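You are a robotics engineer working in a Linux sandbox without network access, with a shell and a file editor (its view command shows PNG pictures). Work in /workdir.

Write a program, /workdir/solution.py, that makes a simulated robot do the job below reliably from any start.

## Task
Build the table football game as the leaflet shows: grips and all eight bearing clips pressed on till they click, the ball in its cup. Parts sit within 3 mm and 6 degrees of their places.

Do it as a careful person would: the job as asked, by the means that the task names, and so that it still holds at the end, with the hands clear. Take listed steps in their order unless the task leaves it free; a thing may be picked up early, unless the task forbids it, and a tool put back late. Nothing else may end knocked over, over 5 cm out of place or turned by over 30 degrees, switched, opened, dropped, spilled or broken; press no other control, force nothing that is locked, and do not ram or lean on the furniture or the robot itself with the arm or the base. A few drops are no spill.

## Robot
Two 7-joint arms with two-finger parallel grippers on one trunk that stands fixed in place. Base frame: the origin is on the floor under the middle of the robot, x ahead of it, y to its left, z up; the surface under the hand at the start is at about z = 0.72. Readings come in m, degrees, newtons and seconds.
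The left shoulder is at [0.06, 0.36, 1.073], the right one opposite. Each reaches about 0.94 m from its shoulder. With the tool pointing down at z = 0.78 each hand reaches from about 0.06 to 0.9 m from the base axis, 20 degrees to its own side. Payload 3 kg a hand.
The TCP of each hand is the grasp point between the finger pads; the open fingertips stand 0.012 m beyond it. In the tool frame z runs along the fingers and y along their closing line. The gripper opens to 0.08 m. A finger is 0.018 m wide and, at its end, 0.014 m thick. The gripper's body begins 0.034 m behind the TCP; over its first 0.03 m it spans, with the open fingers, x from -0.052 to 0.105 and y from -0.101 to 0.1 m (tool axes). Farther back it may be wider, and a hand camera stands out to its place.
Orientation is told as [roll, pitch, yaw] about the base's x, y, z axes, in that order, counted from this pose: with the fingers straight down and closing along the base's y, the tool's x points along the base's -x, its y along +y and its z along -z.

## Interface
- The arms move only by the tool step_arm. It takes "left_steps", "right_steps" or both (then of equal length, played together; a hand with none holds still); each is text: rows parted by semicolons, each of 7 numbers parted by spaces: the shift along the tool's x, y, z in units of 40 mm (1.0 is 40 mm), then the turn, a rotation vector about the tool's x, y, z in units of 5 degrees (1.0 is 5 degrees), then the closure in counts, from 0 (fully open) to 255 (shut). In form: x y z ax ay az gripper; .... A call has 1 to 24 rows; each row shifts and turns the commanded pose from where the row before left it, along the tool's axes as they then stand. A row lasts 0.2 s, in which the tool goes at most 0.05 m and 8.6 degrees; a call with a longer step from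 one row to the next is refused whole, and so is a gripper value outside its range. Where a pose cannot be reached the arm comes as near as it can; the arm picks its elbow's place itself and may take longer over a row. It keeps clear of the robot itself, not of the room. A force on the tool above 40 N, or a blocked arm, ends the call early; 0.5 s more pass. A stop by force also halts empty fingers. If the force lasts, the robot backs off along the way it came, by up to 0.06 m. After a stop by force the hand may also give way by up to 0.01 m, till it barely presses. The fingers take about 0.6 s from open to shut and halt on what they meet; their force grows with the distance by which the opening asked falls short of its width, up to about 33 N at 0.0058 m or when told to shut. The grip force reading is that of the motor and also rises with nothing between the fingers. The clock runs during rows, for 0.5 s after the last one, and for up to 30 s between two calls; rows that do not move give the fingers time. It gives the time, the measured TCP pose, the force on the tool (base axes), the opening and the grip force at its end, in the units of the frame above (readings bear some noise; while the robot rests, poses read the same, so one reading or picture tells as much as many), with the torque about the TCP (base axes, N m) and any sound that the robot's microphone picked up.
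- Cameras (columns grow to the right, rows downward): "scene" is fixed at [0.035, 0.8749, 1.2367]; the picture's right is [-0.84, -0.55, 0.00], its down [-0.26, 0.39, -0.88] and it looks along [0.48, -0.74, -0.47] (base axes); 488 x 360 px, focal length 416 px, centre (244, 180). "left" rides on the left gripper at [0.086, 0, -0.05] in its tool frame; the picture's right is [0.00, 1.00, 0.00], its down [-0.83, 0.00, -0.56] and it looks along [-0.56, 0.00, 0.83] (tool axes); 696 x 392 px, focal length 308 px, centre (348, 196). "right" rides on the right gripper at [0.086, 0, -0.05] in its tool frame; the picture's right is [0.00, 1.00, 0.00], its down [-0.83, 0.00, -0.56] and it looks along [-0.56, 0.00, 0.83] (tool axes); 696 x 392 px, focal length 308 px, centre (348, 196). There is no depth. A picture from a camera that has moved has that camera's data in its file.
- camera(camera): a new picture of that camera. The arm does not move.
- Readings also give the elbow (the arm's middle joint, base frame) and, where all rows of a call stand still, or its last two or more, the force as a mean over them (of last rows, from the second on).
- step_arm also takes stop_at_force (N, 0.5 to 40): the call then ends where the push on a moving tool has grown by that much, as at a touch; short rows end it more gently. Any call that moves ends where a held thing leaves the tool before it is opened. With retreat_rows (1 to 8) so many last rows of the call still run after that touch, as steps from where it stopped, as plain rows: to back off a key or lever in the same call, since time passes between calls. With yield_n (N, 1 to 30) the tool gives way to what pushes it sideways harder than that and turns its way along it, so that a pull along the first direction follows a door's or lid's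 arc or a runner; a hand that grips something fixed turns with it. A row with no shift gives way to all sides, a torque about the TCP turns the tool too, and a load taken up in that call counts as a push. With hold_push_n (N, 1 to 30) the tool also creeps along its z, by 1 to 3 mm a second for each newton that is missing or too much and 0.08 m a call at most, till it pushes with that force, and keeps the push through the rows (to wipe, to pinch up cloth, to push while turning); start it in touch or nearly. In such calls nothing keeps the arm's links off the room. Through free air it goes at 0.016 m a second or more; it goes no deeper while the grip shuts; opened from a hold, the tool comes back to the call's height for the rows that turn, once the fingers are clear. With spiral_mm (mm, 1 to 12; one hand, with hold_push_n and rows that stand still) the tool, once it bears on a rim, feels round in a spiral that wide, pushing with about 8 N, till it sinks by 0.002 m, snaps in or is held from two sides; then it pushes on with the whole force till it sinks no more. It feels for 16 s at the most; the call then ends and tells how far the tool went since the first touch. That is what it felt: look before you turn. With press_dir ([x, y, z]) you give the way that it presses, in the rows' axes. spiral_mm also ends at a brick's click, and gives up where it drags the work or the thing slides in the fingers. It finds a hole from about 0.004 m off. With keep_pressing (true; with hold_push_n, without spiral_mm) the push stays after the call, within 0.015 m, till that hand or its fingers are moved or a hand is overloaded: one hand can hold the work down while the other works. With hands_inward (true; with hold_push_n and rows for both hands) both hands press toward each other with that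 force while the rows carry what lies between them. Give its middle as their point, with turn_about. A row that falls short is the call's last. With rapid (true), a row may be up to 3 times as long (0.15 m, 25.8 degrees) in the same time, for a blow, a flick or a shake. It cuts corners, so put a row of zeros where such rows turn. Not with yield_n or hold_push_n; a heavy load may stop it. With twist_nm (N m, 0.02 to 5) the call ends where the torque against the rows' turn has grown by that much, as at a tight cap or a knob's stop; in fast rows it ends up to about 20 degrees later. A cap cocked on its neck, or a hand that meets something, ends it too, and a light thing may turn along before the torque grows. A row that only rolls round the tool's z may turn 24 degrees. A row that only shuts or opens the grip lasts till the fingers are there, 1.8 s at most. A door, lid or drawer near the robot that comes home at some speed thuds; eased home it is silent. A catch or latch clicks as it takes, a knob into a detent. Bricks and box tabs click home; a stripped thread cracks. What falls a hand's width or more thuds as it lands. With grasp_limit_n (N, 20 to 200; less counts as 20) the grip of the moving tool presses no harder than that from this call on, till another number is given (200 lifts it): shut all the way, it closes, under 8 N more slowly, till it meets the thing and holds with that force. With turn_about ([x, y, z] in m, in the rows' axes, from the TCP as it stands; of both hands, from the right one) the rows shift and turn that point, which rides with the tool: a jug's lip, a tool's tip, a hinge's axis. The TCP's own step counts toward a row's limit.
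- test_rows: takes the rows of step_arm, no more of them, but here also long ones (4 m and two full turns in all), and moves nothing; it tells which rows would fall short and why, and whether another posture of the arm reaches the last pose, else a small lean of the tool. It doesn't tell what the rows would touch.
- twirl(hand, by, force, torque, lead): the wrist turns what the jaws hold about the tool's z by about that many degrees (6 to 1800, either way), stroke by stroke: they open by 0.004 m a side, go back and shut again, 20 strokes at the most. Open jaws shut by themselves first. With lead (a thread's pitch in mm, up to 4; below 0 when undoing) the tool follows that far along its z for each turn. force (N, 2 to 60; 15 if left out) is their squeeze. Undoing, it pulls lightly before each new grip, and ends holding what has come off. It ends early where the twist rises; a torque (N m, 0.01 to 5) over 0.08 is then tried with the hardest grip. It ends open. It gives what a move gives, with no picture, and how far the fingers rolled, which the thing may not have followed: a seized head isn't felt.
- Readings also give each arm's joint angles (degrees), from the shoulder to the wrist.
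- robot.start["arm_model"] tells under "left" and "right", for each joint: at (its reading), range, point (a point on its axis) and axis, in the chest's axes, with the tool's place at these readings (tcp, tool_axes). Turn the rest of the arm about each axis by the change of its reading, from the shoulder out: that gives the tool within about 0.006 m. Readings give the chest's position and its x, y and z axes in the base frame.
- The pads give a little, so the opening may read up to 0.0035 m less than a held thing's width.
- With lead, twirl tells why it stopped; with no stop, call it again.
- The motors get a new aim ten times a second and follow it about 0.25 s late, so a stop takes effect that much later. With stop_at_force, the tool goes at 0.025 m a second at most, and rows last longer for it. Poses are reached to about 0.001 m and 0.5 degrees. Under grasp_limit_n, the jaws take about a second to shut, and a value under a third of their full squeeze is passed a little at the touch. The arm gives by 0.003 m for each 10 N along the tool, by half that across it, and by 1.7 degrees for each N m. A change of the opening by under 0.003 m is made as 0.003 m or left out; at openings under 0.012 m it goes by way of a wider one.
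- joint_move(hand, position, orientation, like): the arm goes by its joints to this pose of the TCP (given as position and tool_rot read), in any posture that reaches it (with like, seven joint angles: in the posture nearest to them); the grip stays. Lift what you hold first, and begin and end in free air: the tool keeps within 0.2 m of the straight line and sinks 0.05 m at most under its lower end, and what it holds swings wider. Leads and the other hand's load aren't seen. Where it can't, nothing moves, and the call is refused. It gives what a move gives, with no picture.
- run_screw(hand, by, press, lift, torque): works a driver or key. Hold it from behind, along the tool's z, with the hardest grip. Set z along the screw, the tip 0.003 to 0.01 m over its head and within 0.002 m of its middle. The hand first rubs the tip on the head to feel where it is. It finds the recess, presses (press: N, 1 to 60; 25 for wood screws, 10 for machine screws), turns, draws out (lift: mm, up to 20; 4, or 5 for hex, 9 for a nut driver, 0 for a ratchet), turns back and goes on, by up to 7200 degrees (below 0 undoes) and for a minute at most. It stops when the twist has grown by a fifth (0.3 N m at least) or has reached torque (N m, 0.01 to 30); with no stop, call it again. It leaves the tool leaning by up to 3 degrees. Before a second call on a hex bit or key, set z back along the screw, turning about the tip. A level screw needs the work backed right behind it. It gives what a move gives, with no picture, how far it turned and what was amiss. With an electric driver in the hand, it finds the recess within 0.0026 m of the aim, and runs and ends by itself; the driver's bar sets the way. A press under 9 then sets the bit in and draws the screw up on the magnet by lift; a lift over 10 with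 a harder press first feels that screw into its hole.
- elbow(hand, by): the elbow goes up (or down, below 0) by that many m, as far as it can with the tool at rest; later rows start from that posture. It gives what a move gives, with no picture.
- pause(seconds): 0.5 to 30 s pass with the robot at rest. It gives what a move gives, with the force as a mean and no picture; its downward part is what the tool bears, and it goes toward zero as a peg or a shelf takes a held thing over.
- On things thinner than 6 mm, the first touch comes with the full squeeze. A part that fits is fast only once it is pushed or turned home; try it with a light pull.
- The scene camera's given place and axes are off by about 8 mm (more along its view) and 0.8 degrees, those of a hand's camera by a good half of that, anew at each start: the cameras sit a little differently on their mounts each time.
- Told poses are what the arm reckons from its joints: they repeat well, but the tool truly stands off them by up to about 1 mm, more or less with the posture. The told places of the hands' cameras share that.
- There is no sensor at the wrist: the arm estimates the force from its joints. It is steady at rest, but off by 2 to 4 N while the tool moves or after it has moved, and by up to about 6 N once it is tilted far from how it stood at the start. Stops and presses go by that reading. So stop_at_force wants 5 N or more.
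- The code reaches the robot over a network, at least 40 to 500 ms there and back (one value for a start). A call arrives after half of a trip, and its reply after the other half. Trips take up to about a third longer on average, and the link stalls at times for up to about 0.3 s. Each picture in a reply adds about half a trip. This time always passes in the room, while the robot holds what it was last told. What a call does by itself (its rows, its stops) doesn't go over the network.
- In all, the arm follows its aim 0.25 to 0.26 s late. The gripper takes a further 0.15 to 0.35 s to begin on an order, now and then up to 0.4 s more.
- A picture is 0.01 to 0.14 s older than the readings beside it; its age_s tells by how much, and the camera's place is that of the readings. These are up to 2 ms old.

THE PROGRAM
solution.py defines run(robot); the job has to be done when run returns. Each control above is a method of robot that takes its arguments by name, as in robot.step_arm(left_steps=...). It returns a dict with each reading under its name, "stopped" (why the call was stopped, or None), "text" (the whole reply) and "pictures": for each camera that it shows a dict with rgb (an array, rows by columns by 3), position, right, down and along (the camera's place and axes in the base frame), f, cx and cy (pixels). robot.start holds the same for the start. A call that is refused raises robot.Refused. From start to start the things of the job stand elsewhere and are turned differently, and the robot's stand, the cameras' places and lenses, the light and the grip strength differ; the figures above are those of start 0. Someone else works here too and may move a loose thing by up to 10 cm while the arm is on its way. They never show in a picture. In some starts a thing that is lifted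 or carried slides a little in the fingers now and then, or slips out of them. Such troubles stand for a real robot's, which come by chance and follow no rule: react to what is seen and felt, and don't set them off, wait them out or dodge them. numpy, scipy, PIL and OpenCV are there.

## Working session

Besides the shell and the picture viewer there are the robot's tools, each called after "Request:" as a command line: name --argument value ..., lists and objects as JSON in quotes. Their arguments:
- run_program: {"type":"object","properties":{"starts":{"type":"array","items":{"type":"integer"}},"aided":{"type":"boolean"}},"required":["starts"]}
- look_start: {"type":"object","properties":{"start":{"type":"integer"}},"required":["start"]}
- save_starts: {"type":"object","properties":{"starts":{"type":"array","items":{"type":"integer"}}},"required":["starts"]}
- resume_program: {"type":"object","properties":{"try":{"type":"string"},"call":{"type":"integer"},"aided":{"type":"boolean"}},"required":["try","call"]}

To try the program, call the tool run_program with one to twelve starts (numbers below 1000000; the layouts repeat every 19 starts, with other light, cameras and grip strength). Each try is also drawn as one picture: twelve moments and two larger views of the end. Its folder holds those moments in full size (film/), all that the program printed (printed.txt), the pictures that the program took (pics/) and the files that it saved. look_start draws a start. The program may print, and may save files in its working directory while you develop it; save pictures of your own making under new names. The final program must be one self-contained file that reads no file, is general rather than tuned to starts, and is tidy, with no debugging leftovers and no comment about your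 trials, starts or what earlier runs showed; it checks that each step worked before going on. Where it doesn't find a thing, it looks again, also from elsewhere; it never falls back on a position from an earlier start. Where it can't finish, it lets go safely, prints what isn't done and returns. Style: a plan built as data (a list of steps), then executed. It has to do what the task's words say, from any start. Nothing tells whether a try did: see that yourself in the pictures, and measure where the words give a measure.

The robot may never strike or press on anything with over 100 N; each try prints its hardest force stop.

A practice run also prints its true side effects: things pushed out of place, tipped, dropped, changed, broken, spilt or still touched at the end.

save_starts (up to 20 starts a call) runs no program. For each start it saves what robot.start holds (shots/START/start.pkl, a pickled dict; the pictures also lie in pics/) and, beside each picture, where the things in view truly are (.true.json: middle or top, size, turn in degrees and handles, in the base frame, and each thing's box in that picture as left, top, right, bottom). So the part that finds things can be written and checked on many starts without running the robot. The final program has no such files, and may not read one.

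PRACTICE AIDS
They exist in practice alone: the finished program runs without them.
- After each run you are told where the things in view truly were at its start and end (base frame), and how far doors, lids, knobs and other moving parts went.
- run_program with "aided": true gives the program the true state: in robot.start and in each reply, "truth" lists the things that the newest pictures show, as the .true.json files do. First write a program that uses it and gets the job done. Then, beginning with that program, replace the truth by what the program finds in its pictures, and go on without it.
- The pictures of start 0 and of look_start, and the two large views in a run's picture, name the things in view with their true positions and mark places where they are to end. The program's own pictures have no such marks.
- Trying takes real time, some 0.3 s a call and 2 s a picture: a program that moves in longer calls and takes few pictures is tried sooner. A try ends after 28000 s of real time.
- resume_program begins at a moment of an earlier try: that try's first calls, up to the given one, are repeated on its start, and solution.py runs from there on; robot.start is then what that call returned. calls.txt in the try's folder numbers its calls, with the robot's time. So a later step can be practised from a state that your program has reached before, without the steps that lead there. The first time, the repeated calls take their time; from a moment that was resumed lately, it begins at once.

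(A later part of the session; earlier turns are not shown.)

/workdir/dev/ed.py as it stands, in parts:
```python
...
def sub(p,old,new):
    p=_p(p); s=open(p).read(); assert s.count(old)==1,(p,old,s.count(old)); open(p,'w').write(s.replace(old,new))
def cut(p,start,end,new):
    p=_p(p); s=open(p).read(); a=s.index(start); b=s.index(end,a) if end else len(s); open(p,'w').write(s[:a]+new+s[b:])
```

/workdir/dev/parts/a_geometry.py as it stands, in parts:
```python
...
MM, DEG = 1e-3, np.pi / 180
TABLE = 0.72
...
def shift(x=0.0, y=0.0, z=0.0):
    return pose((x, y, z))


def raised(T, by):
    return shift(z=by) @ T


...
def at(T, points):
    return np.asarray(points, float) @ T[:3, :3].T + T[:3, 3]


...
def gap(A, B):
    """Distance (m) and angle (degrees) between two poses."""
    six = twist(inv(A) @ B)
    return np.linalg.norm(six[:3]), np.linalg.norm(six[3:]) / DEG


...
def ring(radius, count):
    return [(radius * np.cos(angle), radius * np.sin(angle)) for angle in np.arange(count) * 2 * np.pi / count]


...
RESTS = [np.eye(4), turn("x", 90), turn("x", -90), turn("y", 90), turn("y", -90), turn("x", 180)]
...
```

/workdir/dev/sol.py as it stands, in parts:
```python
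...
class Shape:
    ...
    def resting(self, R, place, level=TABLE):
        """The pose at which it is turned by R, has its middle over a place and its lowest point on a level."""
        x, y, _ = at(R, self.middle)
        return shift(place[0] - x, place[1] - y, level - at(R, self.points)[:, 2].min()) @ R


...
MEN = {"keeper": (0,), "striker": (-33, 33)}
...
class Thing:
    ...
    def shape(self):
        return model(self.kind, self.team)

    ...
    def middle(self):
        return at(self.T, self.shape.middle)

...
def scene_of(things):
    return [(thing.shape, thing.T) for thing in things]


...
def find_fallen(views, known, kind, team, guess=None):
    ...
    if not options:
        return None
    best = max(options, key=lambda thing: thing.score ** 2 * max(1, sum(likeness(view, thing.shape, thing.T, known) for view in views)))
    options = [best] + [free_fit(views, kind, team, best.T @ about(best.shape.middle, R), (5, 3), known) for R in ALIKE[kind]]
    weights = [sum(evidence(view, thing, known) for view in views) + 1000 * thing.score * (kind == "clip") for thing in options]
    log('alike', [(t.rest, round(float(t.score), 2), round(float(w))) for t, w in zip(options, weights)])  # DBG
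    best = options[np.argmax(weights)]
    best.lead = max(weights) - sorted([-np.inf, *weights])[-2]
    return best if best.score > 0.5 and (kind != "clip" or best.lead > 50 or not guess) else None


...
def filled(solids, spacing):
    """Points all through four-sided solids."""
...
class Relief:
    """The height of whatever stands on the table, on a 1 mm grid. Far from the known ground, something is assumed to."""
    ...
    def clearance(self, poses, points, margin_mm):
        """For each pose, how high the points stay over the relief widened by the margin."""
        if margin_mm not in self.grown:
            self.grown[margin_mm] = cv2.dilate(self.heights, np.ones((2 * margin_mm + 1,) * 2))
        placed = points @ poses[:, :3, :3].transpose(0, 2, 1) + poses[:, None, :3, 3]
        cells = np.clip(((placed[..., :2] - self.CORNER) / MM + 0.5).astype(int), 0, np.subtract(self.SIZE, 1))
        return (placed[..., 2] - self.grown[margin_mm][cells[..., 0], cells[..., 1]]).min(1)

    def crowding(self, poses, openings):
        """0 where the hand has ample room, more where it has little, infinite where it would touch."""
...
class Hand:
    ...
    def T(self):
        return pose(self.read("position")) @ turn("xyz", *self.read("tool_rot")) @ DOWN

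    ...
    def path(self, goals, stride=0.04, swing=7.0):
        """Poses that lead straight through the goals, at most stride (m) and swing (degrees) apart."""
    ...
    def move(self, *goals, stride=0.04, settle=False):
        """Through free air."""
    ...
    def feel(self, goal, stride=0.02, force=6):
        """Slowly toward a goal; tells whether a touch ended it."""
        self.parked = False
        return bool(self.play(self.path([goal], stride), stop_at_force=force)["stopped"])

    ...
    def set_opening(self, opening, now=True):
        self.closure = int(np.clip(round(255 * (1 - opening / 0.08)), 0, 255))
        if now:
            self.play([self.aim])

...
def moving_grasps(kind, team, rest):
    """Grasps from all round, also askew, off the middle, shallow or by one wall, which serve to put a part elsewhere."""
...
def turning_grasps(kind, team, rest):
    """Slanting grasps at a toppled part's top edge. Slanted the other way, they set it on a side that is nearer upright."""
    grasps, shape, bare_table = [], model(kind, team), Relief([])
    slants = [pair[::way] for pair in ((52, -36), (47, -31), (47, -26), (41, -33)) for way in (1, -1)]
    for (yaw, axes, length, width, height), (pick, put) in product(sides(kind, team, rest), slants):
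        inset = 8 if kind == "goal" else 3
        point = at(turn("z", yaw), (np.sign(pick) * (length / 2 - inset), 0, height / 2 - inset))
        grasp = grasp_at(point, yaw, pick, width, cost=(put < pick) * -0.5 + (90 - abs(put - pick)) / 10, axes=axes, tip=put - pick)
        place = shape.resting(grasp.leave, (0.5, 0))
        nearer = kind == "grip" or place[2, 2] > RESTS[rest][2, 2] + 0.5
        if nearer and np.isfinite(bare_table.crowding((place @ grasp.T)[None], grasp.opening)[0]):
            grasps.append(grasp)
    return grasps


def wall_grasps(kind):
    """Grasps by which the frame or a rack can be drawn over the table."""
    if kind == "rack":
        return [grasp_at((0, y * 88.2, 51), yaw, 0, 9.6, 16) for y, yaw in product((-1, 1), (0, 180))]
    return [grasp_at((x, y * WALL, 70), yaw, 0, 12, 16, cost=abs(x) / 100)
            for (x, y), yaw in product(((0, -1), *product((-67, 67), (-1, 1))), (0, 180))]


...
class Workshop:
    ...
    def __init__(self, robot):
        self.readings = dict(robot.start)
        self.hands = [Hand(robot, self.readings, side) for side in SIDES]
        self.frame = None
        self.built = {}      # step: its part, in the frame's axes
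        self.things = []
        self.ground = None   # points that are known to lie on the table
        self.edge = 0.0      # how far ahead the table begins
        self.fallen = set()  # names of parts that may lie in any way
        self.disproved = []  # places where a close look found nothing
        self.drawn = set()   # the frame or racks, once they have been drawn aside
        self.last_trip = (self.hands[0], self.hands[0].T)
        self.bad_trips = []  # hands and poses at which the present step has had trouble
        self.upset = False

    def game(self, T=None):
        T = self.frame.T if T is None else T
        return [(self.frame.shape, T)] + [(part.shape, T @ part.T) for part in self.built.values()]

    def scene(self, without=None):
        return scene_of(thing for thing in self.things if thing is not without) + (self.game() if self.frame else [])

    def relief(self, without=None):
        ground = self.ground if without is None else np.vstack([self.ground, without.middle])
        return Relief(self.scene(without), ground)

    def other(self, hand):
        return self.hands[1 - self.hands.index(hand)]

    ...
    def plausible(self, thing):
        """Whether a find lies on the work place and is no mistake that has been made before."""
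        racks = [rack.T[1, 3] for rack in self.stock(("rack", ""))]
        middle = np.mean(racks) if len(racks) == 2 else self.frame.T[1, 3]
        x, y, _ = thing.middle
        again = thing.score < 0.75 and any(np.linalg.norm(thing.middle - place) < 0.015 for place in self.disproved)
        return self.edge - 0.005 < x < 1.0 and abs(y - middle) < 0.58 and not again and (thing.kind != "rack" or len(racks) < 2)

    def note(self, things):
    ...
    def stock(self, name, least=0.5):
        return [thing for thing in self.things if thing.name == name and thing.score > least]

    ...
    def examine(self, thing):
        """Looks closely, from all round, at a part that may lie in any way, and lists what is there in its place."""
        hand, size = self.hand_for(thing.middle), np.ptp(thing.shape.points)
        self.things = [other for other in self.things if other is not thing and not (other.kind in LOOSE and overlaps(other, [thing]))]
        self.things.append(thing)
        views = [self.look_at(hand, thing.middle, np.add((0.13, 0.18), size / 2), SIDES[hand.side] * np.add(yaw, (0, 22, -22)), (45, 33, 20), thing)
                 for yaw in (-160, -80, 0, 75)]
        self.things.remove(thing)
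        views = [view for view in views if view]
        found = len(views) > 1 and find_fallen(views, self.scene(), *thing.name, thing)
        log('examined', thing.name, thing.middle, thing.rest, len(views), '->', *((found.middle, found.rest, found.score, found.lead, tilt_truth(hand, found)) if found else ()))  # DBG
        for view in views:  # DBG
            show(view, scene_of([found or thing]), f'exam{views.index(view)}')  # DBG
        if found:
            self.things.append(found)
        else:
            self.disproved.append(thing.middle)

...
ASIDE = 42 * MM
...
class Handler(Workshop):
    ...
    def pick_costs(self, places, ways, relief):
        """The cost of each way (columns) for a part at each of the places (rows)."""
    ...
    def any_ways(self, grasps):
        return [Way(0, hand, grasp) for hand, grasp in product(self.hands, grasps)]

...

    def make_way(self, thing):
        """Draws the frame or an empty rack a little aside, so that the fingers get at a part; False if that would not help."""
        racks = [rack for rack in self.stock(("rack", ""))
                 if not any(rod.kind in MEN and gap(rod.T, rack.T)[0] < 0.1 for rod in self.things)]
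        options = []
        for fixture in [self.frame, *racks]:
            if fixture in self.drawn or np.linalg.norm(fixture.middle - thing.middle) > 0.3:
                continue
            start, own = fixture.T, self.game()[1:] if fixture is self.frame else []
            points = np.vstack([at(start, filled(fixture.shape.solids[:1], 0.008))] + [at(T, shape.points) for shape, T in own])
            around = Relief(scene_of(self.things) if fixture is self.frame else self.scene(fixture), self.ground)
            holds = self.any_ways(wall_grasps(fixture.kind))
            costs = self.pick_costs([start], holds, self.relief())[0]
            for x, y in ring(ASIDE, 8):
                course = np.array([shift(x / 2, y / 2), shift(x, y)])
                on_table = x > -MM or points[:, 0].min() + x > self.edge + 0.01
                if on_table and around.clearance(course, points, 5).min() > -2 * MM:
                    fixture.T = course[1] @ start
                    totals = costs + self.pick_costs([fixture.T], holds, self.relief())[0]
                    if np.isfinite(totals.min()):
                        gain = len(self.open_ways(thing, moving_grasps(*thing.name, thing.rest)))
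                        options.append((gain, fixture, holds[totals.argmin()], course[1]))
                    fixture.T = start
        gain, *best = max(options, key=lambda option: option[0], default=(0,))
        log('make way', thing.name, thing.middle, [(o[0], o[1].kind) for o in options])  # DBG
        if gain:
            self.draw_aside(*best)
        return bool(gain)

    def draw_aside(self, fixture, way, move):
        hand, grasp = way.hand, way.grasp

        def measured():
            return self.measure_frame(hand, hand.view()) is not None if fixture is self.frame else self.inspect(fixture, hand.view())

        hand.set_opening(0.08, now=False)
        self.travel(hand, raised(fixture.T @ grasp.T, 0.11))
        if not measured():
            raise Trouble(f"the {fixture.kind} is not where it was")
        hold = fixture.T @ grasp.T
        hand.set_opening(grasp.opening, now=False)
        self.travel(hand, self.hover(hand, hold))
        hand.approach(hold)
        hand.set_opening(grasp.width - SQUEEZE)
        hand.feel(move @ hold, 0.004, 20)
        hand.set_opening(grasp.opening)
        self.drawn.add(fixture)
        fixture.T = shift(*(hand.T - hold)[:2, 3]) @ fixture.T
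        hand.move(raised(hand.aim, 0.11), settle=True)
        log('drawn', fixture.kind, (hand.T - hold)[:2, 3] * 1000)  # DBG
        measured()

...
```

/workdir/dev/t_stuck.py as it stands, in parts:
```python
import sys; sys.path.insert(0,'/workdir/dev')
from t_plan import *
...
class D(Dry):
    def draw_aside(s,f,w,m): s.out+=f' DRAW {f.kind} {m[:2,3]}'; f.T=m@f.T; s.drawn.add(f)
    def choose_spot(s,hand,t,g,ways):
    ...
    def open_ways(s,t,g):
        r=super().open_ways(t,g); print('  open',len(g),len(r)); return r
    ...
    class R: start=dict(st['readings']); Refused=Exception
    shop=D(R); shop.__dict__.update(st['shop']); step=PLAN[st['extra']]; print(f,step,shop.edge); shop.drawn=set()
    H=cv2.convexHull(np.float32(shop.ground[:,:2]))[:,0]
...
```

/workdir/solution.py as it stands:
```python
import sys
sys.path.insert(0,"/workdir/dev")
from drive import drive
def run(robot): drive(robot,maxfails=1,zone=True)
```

```bash
cd /workdir; export OMP_NUM_THREADS=1 OPENBLAS_NUM_THREADS=1; cp -r dev/parts dev/parts_v028; cat > /tmp/e.py <<'E'
import sys; sys.path.insert(0,'/workdir/dev')
from ed import *
sub('f','''        place = shape.resting(grasp.leave, (0.5, 0))
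        nearer = kind == "grip" or place[2, 2] > RESTS[rest][2, 2] + 0.5
        if nearer and np.isfinite(bare_table.crowding((place @ grasp.T)[None], grasp.opening)[0]):
''','''        ends = np.array([shape.resting(R, (0.5, 0)) for R in (RESTS[rest], grasp.leave)])
        nearer = kind == "grip" or ends[1, 2, 2] > ends[0, 2, 2] + 0.5
        if nearer and np.isfinite(bare_table.crowding(ends @ grasp.T, grasp.opening)).all():
''')
sub('g','np.add((0.13, 0.18), size / 2)','np.add((0.13, 0.18, 0.23), size / 2)')
sub('g','''        self.drawn = set()   # the frame or racks, once they have been drawn aside
''','''        self.drawn = {}      # the frame or a rack: how far it has been drawn aside
''')
sub('g','''        return self.edge - 0.005 < x < 1.0 and abs(y - middle) < 0.58 and not again and (thing.kind != "rack" or len(racks) < 2)
''','''        if again or not (self.edge - 0.005 < x < 1.0 and abs(y - middle) < 0.58) or (thing.kind == "rack" and len(racks) > 1):
            return False
        bearers = Relief(scene_of(other for other in self.things if other.kind != "leaflet") + self.game())
        return thing.kind in MEN or bearers.clearance(thing.T[None], thing.shape.points, 3)[0] < 0.012
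''')
sub('g','"""Whether a find lies on the work place and is no mistake that has been made before."""','"""Whether a find lies on the work place, does not float and is no mistake that has been made before."""')
sub('g','''        if found:
            self.things.append(found)
''','''        if found and self.plausible(found):
            self.things.append(found)
''')
sub('d','''    return best if best.score > 0.5 and (kind != "clip" or best.lead > 50 or not guess) else None
''','''    if kind == "clip" and guess and best.lead < 50:  # in doubt it counts as toppled, so that it is moved and examined again
        best = max(options, key=lambda thing: thing.score - thing.upright)
        return best if best.score > 0.65 and best.middle[2] < TABLE + 0.012 else None
    return best if best.score > 0.5 else None
''')
cut('h','    def make_way(self, thing):','        gain, *best = max(options','''    def make_way(self, thing):
        """Draws the frame or an empty rack a little aside, so that the fingers get at a part; False if that would not help."""
        grasps, options = moving_grasps(*thing.name, thing.rest), []
        if self.open_ways(thing, grasps):
            return False
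        racks = [rack for rack in self.stock(("rack", ""))
                 if not any(rod.kind in MEN and gap(rod.T, rack.T)[0] < 0.1 for rod in self.things)]
        for fixture in [fixture for fixture in (self.frame, *racks) if np.linalg.norm(fixture.middle - thing.middle) < 0.3]:
            start, own = fixture.T, self.game()[1:] if fixture is self.frame else []
            points = np.vstack([at(start, filled(fixture.shape.solids[:1], 0.008))] + [at(T, shape.points) for shape, T in own])
            around = Relief(scene_of(self.things) if fixture is self.frame else self.scene(fixture), self.ground)
            holds = self.any_ways(wall_grasps(fixture.kind))
            costs = self.pick_costs([start], holds, self.relief())[0]
            for x, y in np.subtract(ring(ASIDE, 8), self.drawn.get(fixture, 0)):
                course = np.array([shift(share * x, share * y) for share in (0.25, 0.5, 0.75, 1)])
                on_table = x > -MM or points[:, 0].min() + x > self.edge + 0.01
                if on_table and around.clearance(course[1:], points, 5).min() > -2 * MM:
                    fixture.T = course[-1] @ start
                    totals = costs + self.pick_costs([fixture.T], holds, self.relief())[0]
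                    if np.isfinite(totals.min()):
                        options.append((len(self.open_ways(thing, grasps)), fixture, holds[totals.argmin()], course[-1]))
                    fixture.T = start
''')
sub('h','''course = np.array([shift(share * x, share * y) for share in (0.25, 0.5, 0.75, 1)])''','''course = np.array([shift(x / 2, y / 2), shift(x, y)])''')
sub('h','around.clearance(course[1:], points, 5)','around.clearance(course, points, 5)')
sub('h','''        hand.feel(move @ hold, 0.004, 20)
        hand.set_opening(grasp.opening)
        self.drawn.add(fixture)
        fixture.T = shift(*(hand.T - hold)[:2, 3]) @ fixture.T
''','''        hand.move(raised(hold, MM))
        hand.feel(raised(move @ hold, MM), 0.002, 12)
        hand.set_opening(grasp.opening)
        moved = (hand.T - hold)[:2, 3]
        self.drawn[fixture], fixture.T = self.drawn.get(fixture, 0) + moved, shift(*moved) @ fixture.T
''')
E
python /tmp/e.py; grep -n "def ring" -A4 dev/parts/a_geometry.py; sed -i 's/s.drawn.add(f)/s.drawn[f]=s.drawn.get(f,0)+m[:2,3]/; s/shop.drawn=set()/shop.drawn={}/' dev/t_stuck.py; grep -n "drawn" dev/*.py | grep -v "^dev/sol" ; sh dev/build.sh; python dev/t_stuck.py 028_start145 028_start147 028_start143 028_start137
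```

```text
87:def ring(radius, count):
88-    return [(radius * np.cos(angle), radius * np.sin(angle)) for angle in np.arange(count) * 2 * np.pi / count]
89-
90-
91-DOWN = turn("y", 180)
dev/t_mc.py:12:    def draw_aside(s,f,w,m): s.out+=f' DRAG {f.kind} {m[:2,3]}'; f.T=m@f.T; s.drawn.add(f)
dev/t_stuck.py:7:    def draw_aside(s,f,w,m): s.out+=f' DRAW {f.kind} {m[:2,3]}'; f.T=m@f.T; s.drawn[f]=s.drawn.get(f,0)+m[:2,3]
dev/t_stuck.py:15:    shop=D(R); shop.__dict__.update(st['shop']); step=PLAN[st['extra']]; print(f,step,shop.edge); shop.drawn={}
028_start145 press clip on the blue keeper rod at the wall without the cup 0.2540000000000001
  open 14 0
  open 2560 200
  spot left 28 [0.46 0.41]
  open 14 4
  spot left 0 [0.416 0.396]
  open 5 0
  open 2560 94
  spot left 10 [0.401 0.39 ]
  open 5 2
  spot left 0 [0.372 0.362]
OK  <cl0.3> <cl4.3> <cl1.7> <cl2.7>
028_start147 press clip on the blue keeper rod at the wall without the cup 0.40400000000000025
  open 14 0
  open 2560 2
  spot right 28 [ 0.53 -0.4 ]
  open 14 8
  spot right 0 [ 0.536 -0.406]
  open 5 0
  open 2560 100
  spot right 10 [ 0.521 -0.4  ]
  open 5 3
  spot right 0 [ 0.531 -0.401]
OK  <cl4.4> <cl3.1> <cl0.3> <cl2.7>
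028_start143 press clip on the blue keeper rod at the wall without the cup 0.30600000000000016
  open 2560 0
  open 5120 0
  open 2560 0
  open 2560 0
  open 2560 0
  open 2560 0
  open 2560 0
  open 2560 0
  open 2560 0
  open 2560 0
make way ('clip', '') [ 0.829 -0.183  0.839] [(0, 'rack'), (0, 'rack'), (0, 'rack'), (0, 'rack'), (0, 'rack'), (0, 'rack'), (0, 'rack')]
there is no room to take the clip 
028_start137 press red grip on the red striker rod 0.30600000000000016
  open 2560 0
  open 960 0
  open 2560 0
  open 2560 0
make way ('grip', 'red') [ 0.468 -0.11   0.73 ] [(0, 'frame')]
there is no room to take the grip 
```

```bash
cd /workdir; export OMP_NUM_THREADS=1 OPENBLAS_NUM_THREADS=1; sed -i 's/s.drawn.add(f)/s.drawn[f]=s.drawn.get(f,0)+m[:2,3]/' dev/t_mc.py; time python dev/t_mc.py 2 2>&1 | tail -42 | cut -c1-200
```

```text
38 plans, relays 4.342105263157895
real	3m25.178s
user	6m22.976s
sys	0m16.444s
```

```bash
cd /workdir; cat dev/final.sh; cat dev/parts/a_geometry.py dev/parts/b_models.py | head -330
```

```text
#!/bin/sh
# builds the self-contained /workdir/solution.py
cd /workdir/dev
python - <<'PY'
import glob,re
parts=[open(f).read().strip('\n') for f in sorted(glob.glob('parts/[a-y]_*.py'))]
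text='\n\n\n'.join(parts)+'\n'
text=''.join(l for l in text.splitlines(True) if not l.rstrip().endswith('# DBG'))
open('/workdir/solution.py','w').write(text)
PY
python -m py_compile /workdir/solution.py && wc /workdir/solution.py; python -m pyflakes /workdir/solution.py 2>/dev/null
"""Builds the table football game in the leaflet's order: goals, rods, bearing clips, grips, ball.

Every part is a small solid model that is fitted to the hand cameras' pictures. The same models
make a height map against which grasps and paths are checked. Lengths in the models are in mm,
all others in m; poses are 4 x 4 matrices in the base frame unless said otherwise.
"""
from dataclasses import dataclass, replace
from functools import cache, cached_property
from itertools import product

import cv2
import numpy as np
from scipy.optimize import least_squares
from scipy.spatial.transform import Rotation

MM, DEG = 1e-3, np.pi / 180
TABLE = 0.72
SIDES = {"left": 1, "right": -1}


class Trouble(Exception):
    """An action did not work; the step may be tried again."""


class Refusal(Trouble):
    """The robot has refused a call; nothing has moved."""


# ---------------------------------------------------------------- poses

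def pose(position=(0, 0, 0), rotation=np.eye(3)):
    T = np.eye(4)
    T[:3, :3], T[:3, 3] = rotation, position
    return T


def shift(x=0.0, y=0.0, z=0.0):
    return pose((x, y, z))


def raised(T, by):
    return shift(z=by) @ T


def turn(axes, *degrees):
    angles = degrees if len(degrees) > 1 else degrees[0]
    return pose(rotation=Rotation.from_euler(axes, angles, degrees=True).as_matrix())


def inv(T):
    return pose(-T[:3, :3].T @ T[:3, 3], T[:3, :3].T)


def at(T, points):
    return np.asarray(points, float) @ T[:3, :3].T + T[:3, 3]


def nudge(six):
    """The pose of a shift and a rotation vector."""
    return pose(six[:3], Rotation.from_rotvec(six[3:]).as_matrix())


def twist(T):
    return np.r_[T[:3, 3], Rotation.from_matrix(T[:3, :3]).as_rotvec()]


def gap(A, B):
    """Distance (m) and angle (degrees) between two poses."""
    six = twist(inv(A) @ B)
    return np.linalg.norm(six[:3]), np.linalg.norm(six[3:]) / DEG


def heading(T):
    return np.arctan2(T[1, 0] - T[0, 1], T[0, 0] + T[1, 1]) / DEG


def levelled(T):
    """A pose as if it stood flat on the table."""
    return shift(*T[:2, 3], TABLE) @ turn("z", heading(T))


def about(point, R):
    """The turn R about a point."""
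    return pose(point) @ R @ pose(-np.asarray(point))


def ring(radius, count):
    return [(radius * np.cos(angle), radius * np.sin(angle)) for angle in np.arange(count) * 2 * np.pi / count]


DOWN = turn("y", 180)
RESTS = [np.eye(4), turn("x", 90), turn("x", -90), turn("y", 90), turn("y", -90), turn("x", 180)]


def tool(position, yaw=0.0, pitch=0.0):
    return pose(position) @ turn("z", yaw) @ turn("y", pitch) @ DOWN


# ---------------------------------------------------------------- solid models

# The edges of what is "shiny" (steel, goal posts) are not used for fitting.
PAINTS = {"table": (125, 130, 128), "wood": (185, 150, 100), "green": (35, 105, 45), "red": (170, 35, 42),
          "blue": (40, 72, 160), "black": (40, 40, 43), "white": (215, 215, 212), "shiny": (170, 172, 176)}
PAINT = {name: number for number, name in enumerate(PAINTS)}
RGB = np.array(list(PAINTS.values()), float)


class Solid:
    """The convex body between two like polygons."""

    def __init__(self, first, second, paint):
        a, b = np.array(first, float) * MM, np.array(second, float) * MM
        a_next, b_next, n = np.roll(a, -1, 0), np.roll(b, -1, 0), len(a)
        self.paint = PAINT[paint]
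        self.points = np.vstack([a, b])
        self.middle = self.points.mean(0)
        self.radius = np.linalg.norm(self.points - self.middle, axis=1).max()
        lids = [np.cross(p[1] - p[0], p[2] - p[0]) for p in (a, b)]
        normals, on_face = np.vstack([np.cross(a_next - a, b - a), *lids]), np.vstack([a, a[0], b[0]])
        outward = np.sign(((on_face - self.middle) * normals).sum(1))
        self.normals = normals * (outward / np.linalg.norm(normals, axis=1))[:, None]
        self.offsets = (self.normals * on_face).sum(1)
        self.edges = np.vstack([np.stack(ends, 1) for ends in ((a, a_next), (b, b_next), (a, b))])
        k = np.arange(n)
        self.edge_faces = np.c_[np.tile(k, 3), np.r_[np.full(n, n), np.full(n, n + 1), (k - 1) % n]]


class Shape:
    """Solids, a floor whose own edges are not to be seen, and white lines on that floor."""

    def __init__(self, solids, floor=(), lines=(), middle=None):
        lines = np.array(lines, float).reshape(-1, 2, 3) * MM
        aside = np.cross([0, 0, 1], np.diff(lines, axis=1))
        aside *= 1.1 * MM / np.linalg.norm(aside, axis=2, keepdims=True)
        borders = np.vstack([lines + aside, (lines - aside)[:, ::-1]])
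        self.solids = [*solids, *floor]
        self.points = np.vstack([s.points for s in solids])
        self.middle = (self.points.min(0) + self.points.max(0)) / 2 if middle is None else middle
        self.edges = np.vstack([s.edges for s in solids] + [borders])
        self.edge_normals = np.vstack([s.normals[s.edge_faces] for s in solids]
                                      + [np.tile([0, 0, 1.0], (len(borders), 2, 1))])
        self.is_line = np.arange(len(self.edges)) >= len(self.edges) - len(borders)

    def resting(self, R, place, level=TABLE):
        """The pose at which it is turned by R, has its middle over a place and its lowest point on a level."""
        x, y, _ = at(R, self.middle)
        return shift(place[0] - x, place[1] - y, level - at(R, self.points)[:, 2].min()) @ R


def rectangle(x0, x1, y0, y1, z):
    return [(x0, y0, z), (x1, y0, z), (x1, y1, z), (x0, y1, z)]


def box(x0, x1, y0, y1, z0, z1, paint):
    return Solid(rectangle(x0, x1, y0, y1, z0), rectangle(x0, x1, y0, y1, z1), paint)


def drum(axis, start, end, radius, paint, centre=(0, 0), sides=16, end_radius=None):
    """A prism or cone along an axis (0, 1 or 2); the radius is that across its flats."""
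    angles = (np.arange(sides) + 0.5) * 2 * np.pi / sides
    unit = np.c_[np.cos(angles), np.sin(angles)] / np.cos(np.pi / sides) ** (1 if sides <= 8 else 0.5)
    return Solid(np.insert(centre + radius * unit, axis, start, axis=1),
                 np.insert(centre + (end_radius or radius) * unit, axis, end, axis=1), paint)


SLOTS = {("keeper", "red"): -100, ("striker", "blue"): -34, ("striker", "red"): 34, ("keeper", "blue"): 100}
MEN = {"keeper": (0,), "striker": (-33, 33)}
WALL, WALL_TOP, ROD_LEVEL, CAP_END, BARE_END = 91, 77.6, 61.5, -123, 149


def frame_model():
    """x runs to the blue end, y to the wall with the cup, z up from the table."""
    solids = [box(-173, 173, -97, 97, 0, 12.7, "wood"), drum(2, WALL_TOP, 86, 12.4, "black", (0, WALL), 20)]
    floor = [box(-135.3, 135.3, -85, 85, 12.7, 15.7, "green")]
    angles = np.linspace(0, 2 * np.pi, 41)
    circle = 28.2 * np.c_[np.cos(angles), np.sin(angles)]
    lines = [((0, -80.9), (0, 80.9)), *zip(circle[:-1], circle[1:])]
    for y in (-1, 1):
        solids.append(box(-147, 147, y * 85.03, y * 97.03, 12.7, 58.5, "wood"))
        for half, low, high in ((3.64, 58.5, 66.7), (7.17, 66.7, WALL_TOP)):
            cuts = [-147, *(slot + k * half for slot in SLOTS.values() for k in (-1, 1)), 147]
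            solids += [box(a, b, y * 85.03, y * 97.03, low, high, "wood") for a, b in zip(cuts[::2], cuts[1::2])]
        lines.append(((-132.9, y * 80.9), (132.9, y * 80.9)))
    for x, team in ((-1, "red"), (1, "blue")):
        solids.append(box(x * 169.6, x * 173, -29.8, 29.8, 12.7, 20.4, team))
        floor.append(box(x * 91, x * 131.8, -45.8, 45.8, 15.7, 15.72, team))
        lines.append(((x * 89.9, -46.9), (x * 89.9, 46.9)))
        for y in (-1, 1):
            solids += [box(x * 135.3, x * 147, y * 29.8, y * 85, 12.7, 65.4, team),
                       box(x * 147, x * 173, y * 29.8, y * 33.5, 12.7, 20.4, team)]
            lines += [((x * 89.9, y * 46.9), (x * 132.9, y * 46.9)), ((x * 132.9, y * 50), (x * 132.9, y * 80.9))]
    return Shape(solids, floor, [[(*end, 15.75) for end in line] for line in lines])


RACK_SLOTS = np.array([shift(x * MM, 0, 55.1 * MM) for x in (-30, 30)])


def rack_model():
    return Shape([box(-50, 50, -100, 100, 0, 4.3, "wood"),
                  *(box(-50, 50, y * 83.4, y * 93, 4.3, 52, "wood") for y in (-1, 1)),
                  *(box(a, b, y * 83.4, y * 93, 52, 59, "wood")
                    for y in (-1, 1) for a, b in ((-50, -33.6), (-26.4, 26.4), (33.6, 50)))])


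def rod_model(men, team):
    """y runs along the axis to the bare end, z to the men's heads."""
    solids = [drum(1, CAP_END + 6.7, BARE_END, 3, "shiny", sides=12), drum(1, CAP_END, CAP_END + 6.7, 5, "black"),
              *(drum(1, y - 5, y + 5, 6.8, "black") for y in (-58.2, 58.2))]
    for y in men:
        solids += [box(-5.4, 5.4, y - 8.6, y + 8.6, -12, 9.5, team), box(-2.4, 2.4, y - 3.8, y + 3.8, -35.3, -21.6, team),
                   box(-4.3, 4.3, y - 6.3, y + 6.3, -21.6, -12, "white"), box(-3.4, 3.4, y - 6.2, y + 6.2, -43, -35.3, "black"),
                   drum(2, 9.5, 16.5, 5.3, "white", (0, y), 10), drum(2, 16.5, 20, 5.3, "white", (0, y), 10, 2)]
    return Shape(solids, middle=np.zeros(3))


def goal_model(team):
    """The mouth faces +x."""
    return Shape([box(-16.5, 13.8, -28.8, 28.8, 44, 47.6, team), box(-16.5, -13.7, -26.1, 26.1, 0, 44, team),
                  *(box(-16.5, 12.7, y * 26.1, y * 28.8, 0, 44, team) for y in (-1, 1)),
                  *(box(12.7, 16.5, y * 25, y * 28.8, 0, 44, "shiny") for y in (-1, 1)),
                  box(13.8, 16.3, -26, 26, 44, 47.6, "white")])


def clip_model():
    """x runs along the wall that it straddles."""
    return Shape([box(-13, 13, -9.4, 9.4, 11, 17, "black"), box(-6.75, 6.75, -6.2, 6.2, 0, 11, "black"),
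                  Solid(rectangle(-13, 13, -9.4, 9.4, 17), rectangle(-12, 12, -8.4, 8.4, 18), "black"),
                  *(box(-13, 13, y * 6.6, y * 9.4, 0, 11, "black") for y in (-1, 1))])


def grip_model(team):
    """The bore opens toward -y."""
    return Shape([drum(1, -28, 24, 10, team, sides=8), drum(1, 24, 28, 10, team, sides=8, end_radius=8)])


def ball_model():
    angles = np.radians(np.linspace(-80, 80, 9))
    heights, radii = 10.05 * np.sin(angles), 10.05 * np.cos(angles)
    return Shape([drum(2, heights[k], heights[k + 1], radii[k], "white", end_radius=radii[k + 1]) for k in range(8)])


def leaflet_model():
    """A board that leans back from its lower edge, in strips for the height map."""
    return Shape([Solid(rectangle(0.5 * w, 0.5 * w + 20, -213, 213, 0), rectangle(0.5 * w, 0.5 * w + 20, -213, 213, 0.866 * w + 9), "white")
                  for w in range(0, 307, 10)])


@cache
def model(kind, team=""):
    if kind in MEN:
        return rod_model(MEN[kind], team)
    if kind == "ring":
        return Shape([drum(2, 0, 8.4, 12.4, "black", sides=20)])
    if team:
        return {"goal": goal_model, "grip": grip_model}[kind](team)
    return {"frame": frame_model, "rack": rack_model, "clip": clip_model, "ball": ball_model,
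            "leaflet": leaflet_model}[kind]()


def fingers_model(opening):
    """A generous hull of the fingers, in the tool frame."""
    inner = opening / MM / 2
    return Shape([Solid(rectangle(-10, 10, y * inner, y * (inner + 17), 13),
                        rectangle(-14, 14, y * inner, y * (inner + 36), -40), "black") for y in (-1, 1)])


@dataclass(eq=False)
class Thing:
    """score tells how well it fits the pictures, lead how strongly they speak against its being turned end for end."""
    kind: str
    team: str
    T: np.ndarray
    score: float = 0.0
    lead: float = 0.0

    @property
    def name(self):
        return self.kind, self.team

    @property
    def shape(self):
        return model(self.kind, self.team)

    @property
    def middle(self):
        return at(self.T, self.shape.middle)

    @property
    def rest(self):
        """The index in RESTS of the side that it lies on."""
        return int(np.argmax([rest[2, :3] @ self.T[2, :3] for rest in RESTS]))

    @property
    def upright(self):
        """Whether it lies the way up in which it is built in."""
        return self.T[2, 2] > 0.8

    def flat(self):
        """Its pose if it lay flat on the table."""
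        rest = RESTS[self.rest]
        return self.shape.resting(turn("z", heading(self.T @ inv(rest))) @ rest, self.middle)


def scene_of(things):
    return [(thing.shape, thing.T) for thing in things]
```

```bash
cd /workdir; sh dev/final.sh; grep -n "DBG\|log(\|show(\|truth\|open(\|pickle" solution.py; cp solution.py dev/solution_029.py
```

```text
  2166  13389 108543 /workdir/solution.py
405:        logs = np.log(cv2.GaussianBlur(self.image, (0, 0), 0.8) + 8)
425:        light = cv2.GaussianBlur(np.log(self.image + 8).mean(2), (0, 0), 0.8)
581:    light = np.log(view.sample(pixels[None])[0].max(1) + 8)
790:        logs = np.where(((depth > 0.05) & view.inside(pixels))[..., None], np.log(view.sample(pixels) + 8), np.nan)
838:        light = np.log(cv2.GaussianBlur(view.image.mean(2), (0, 0), 0.7) + 8)
```

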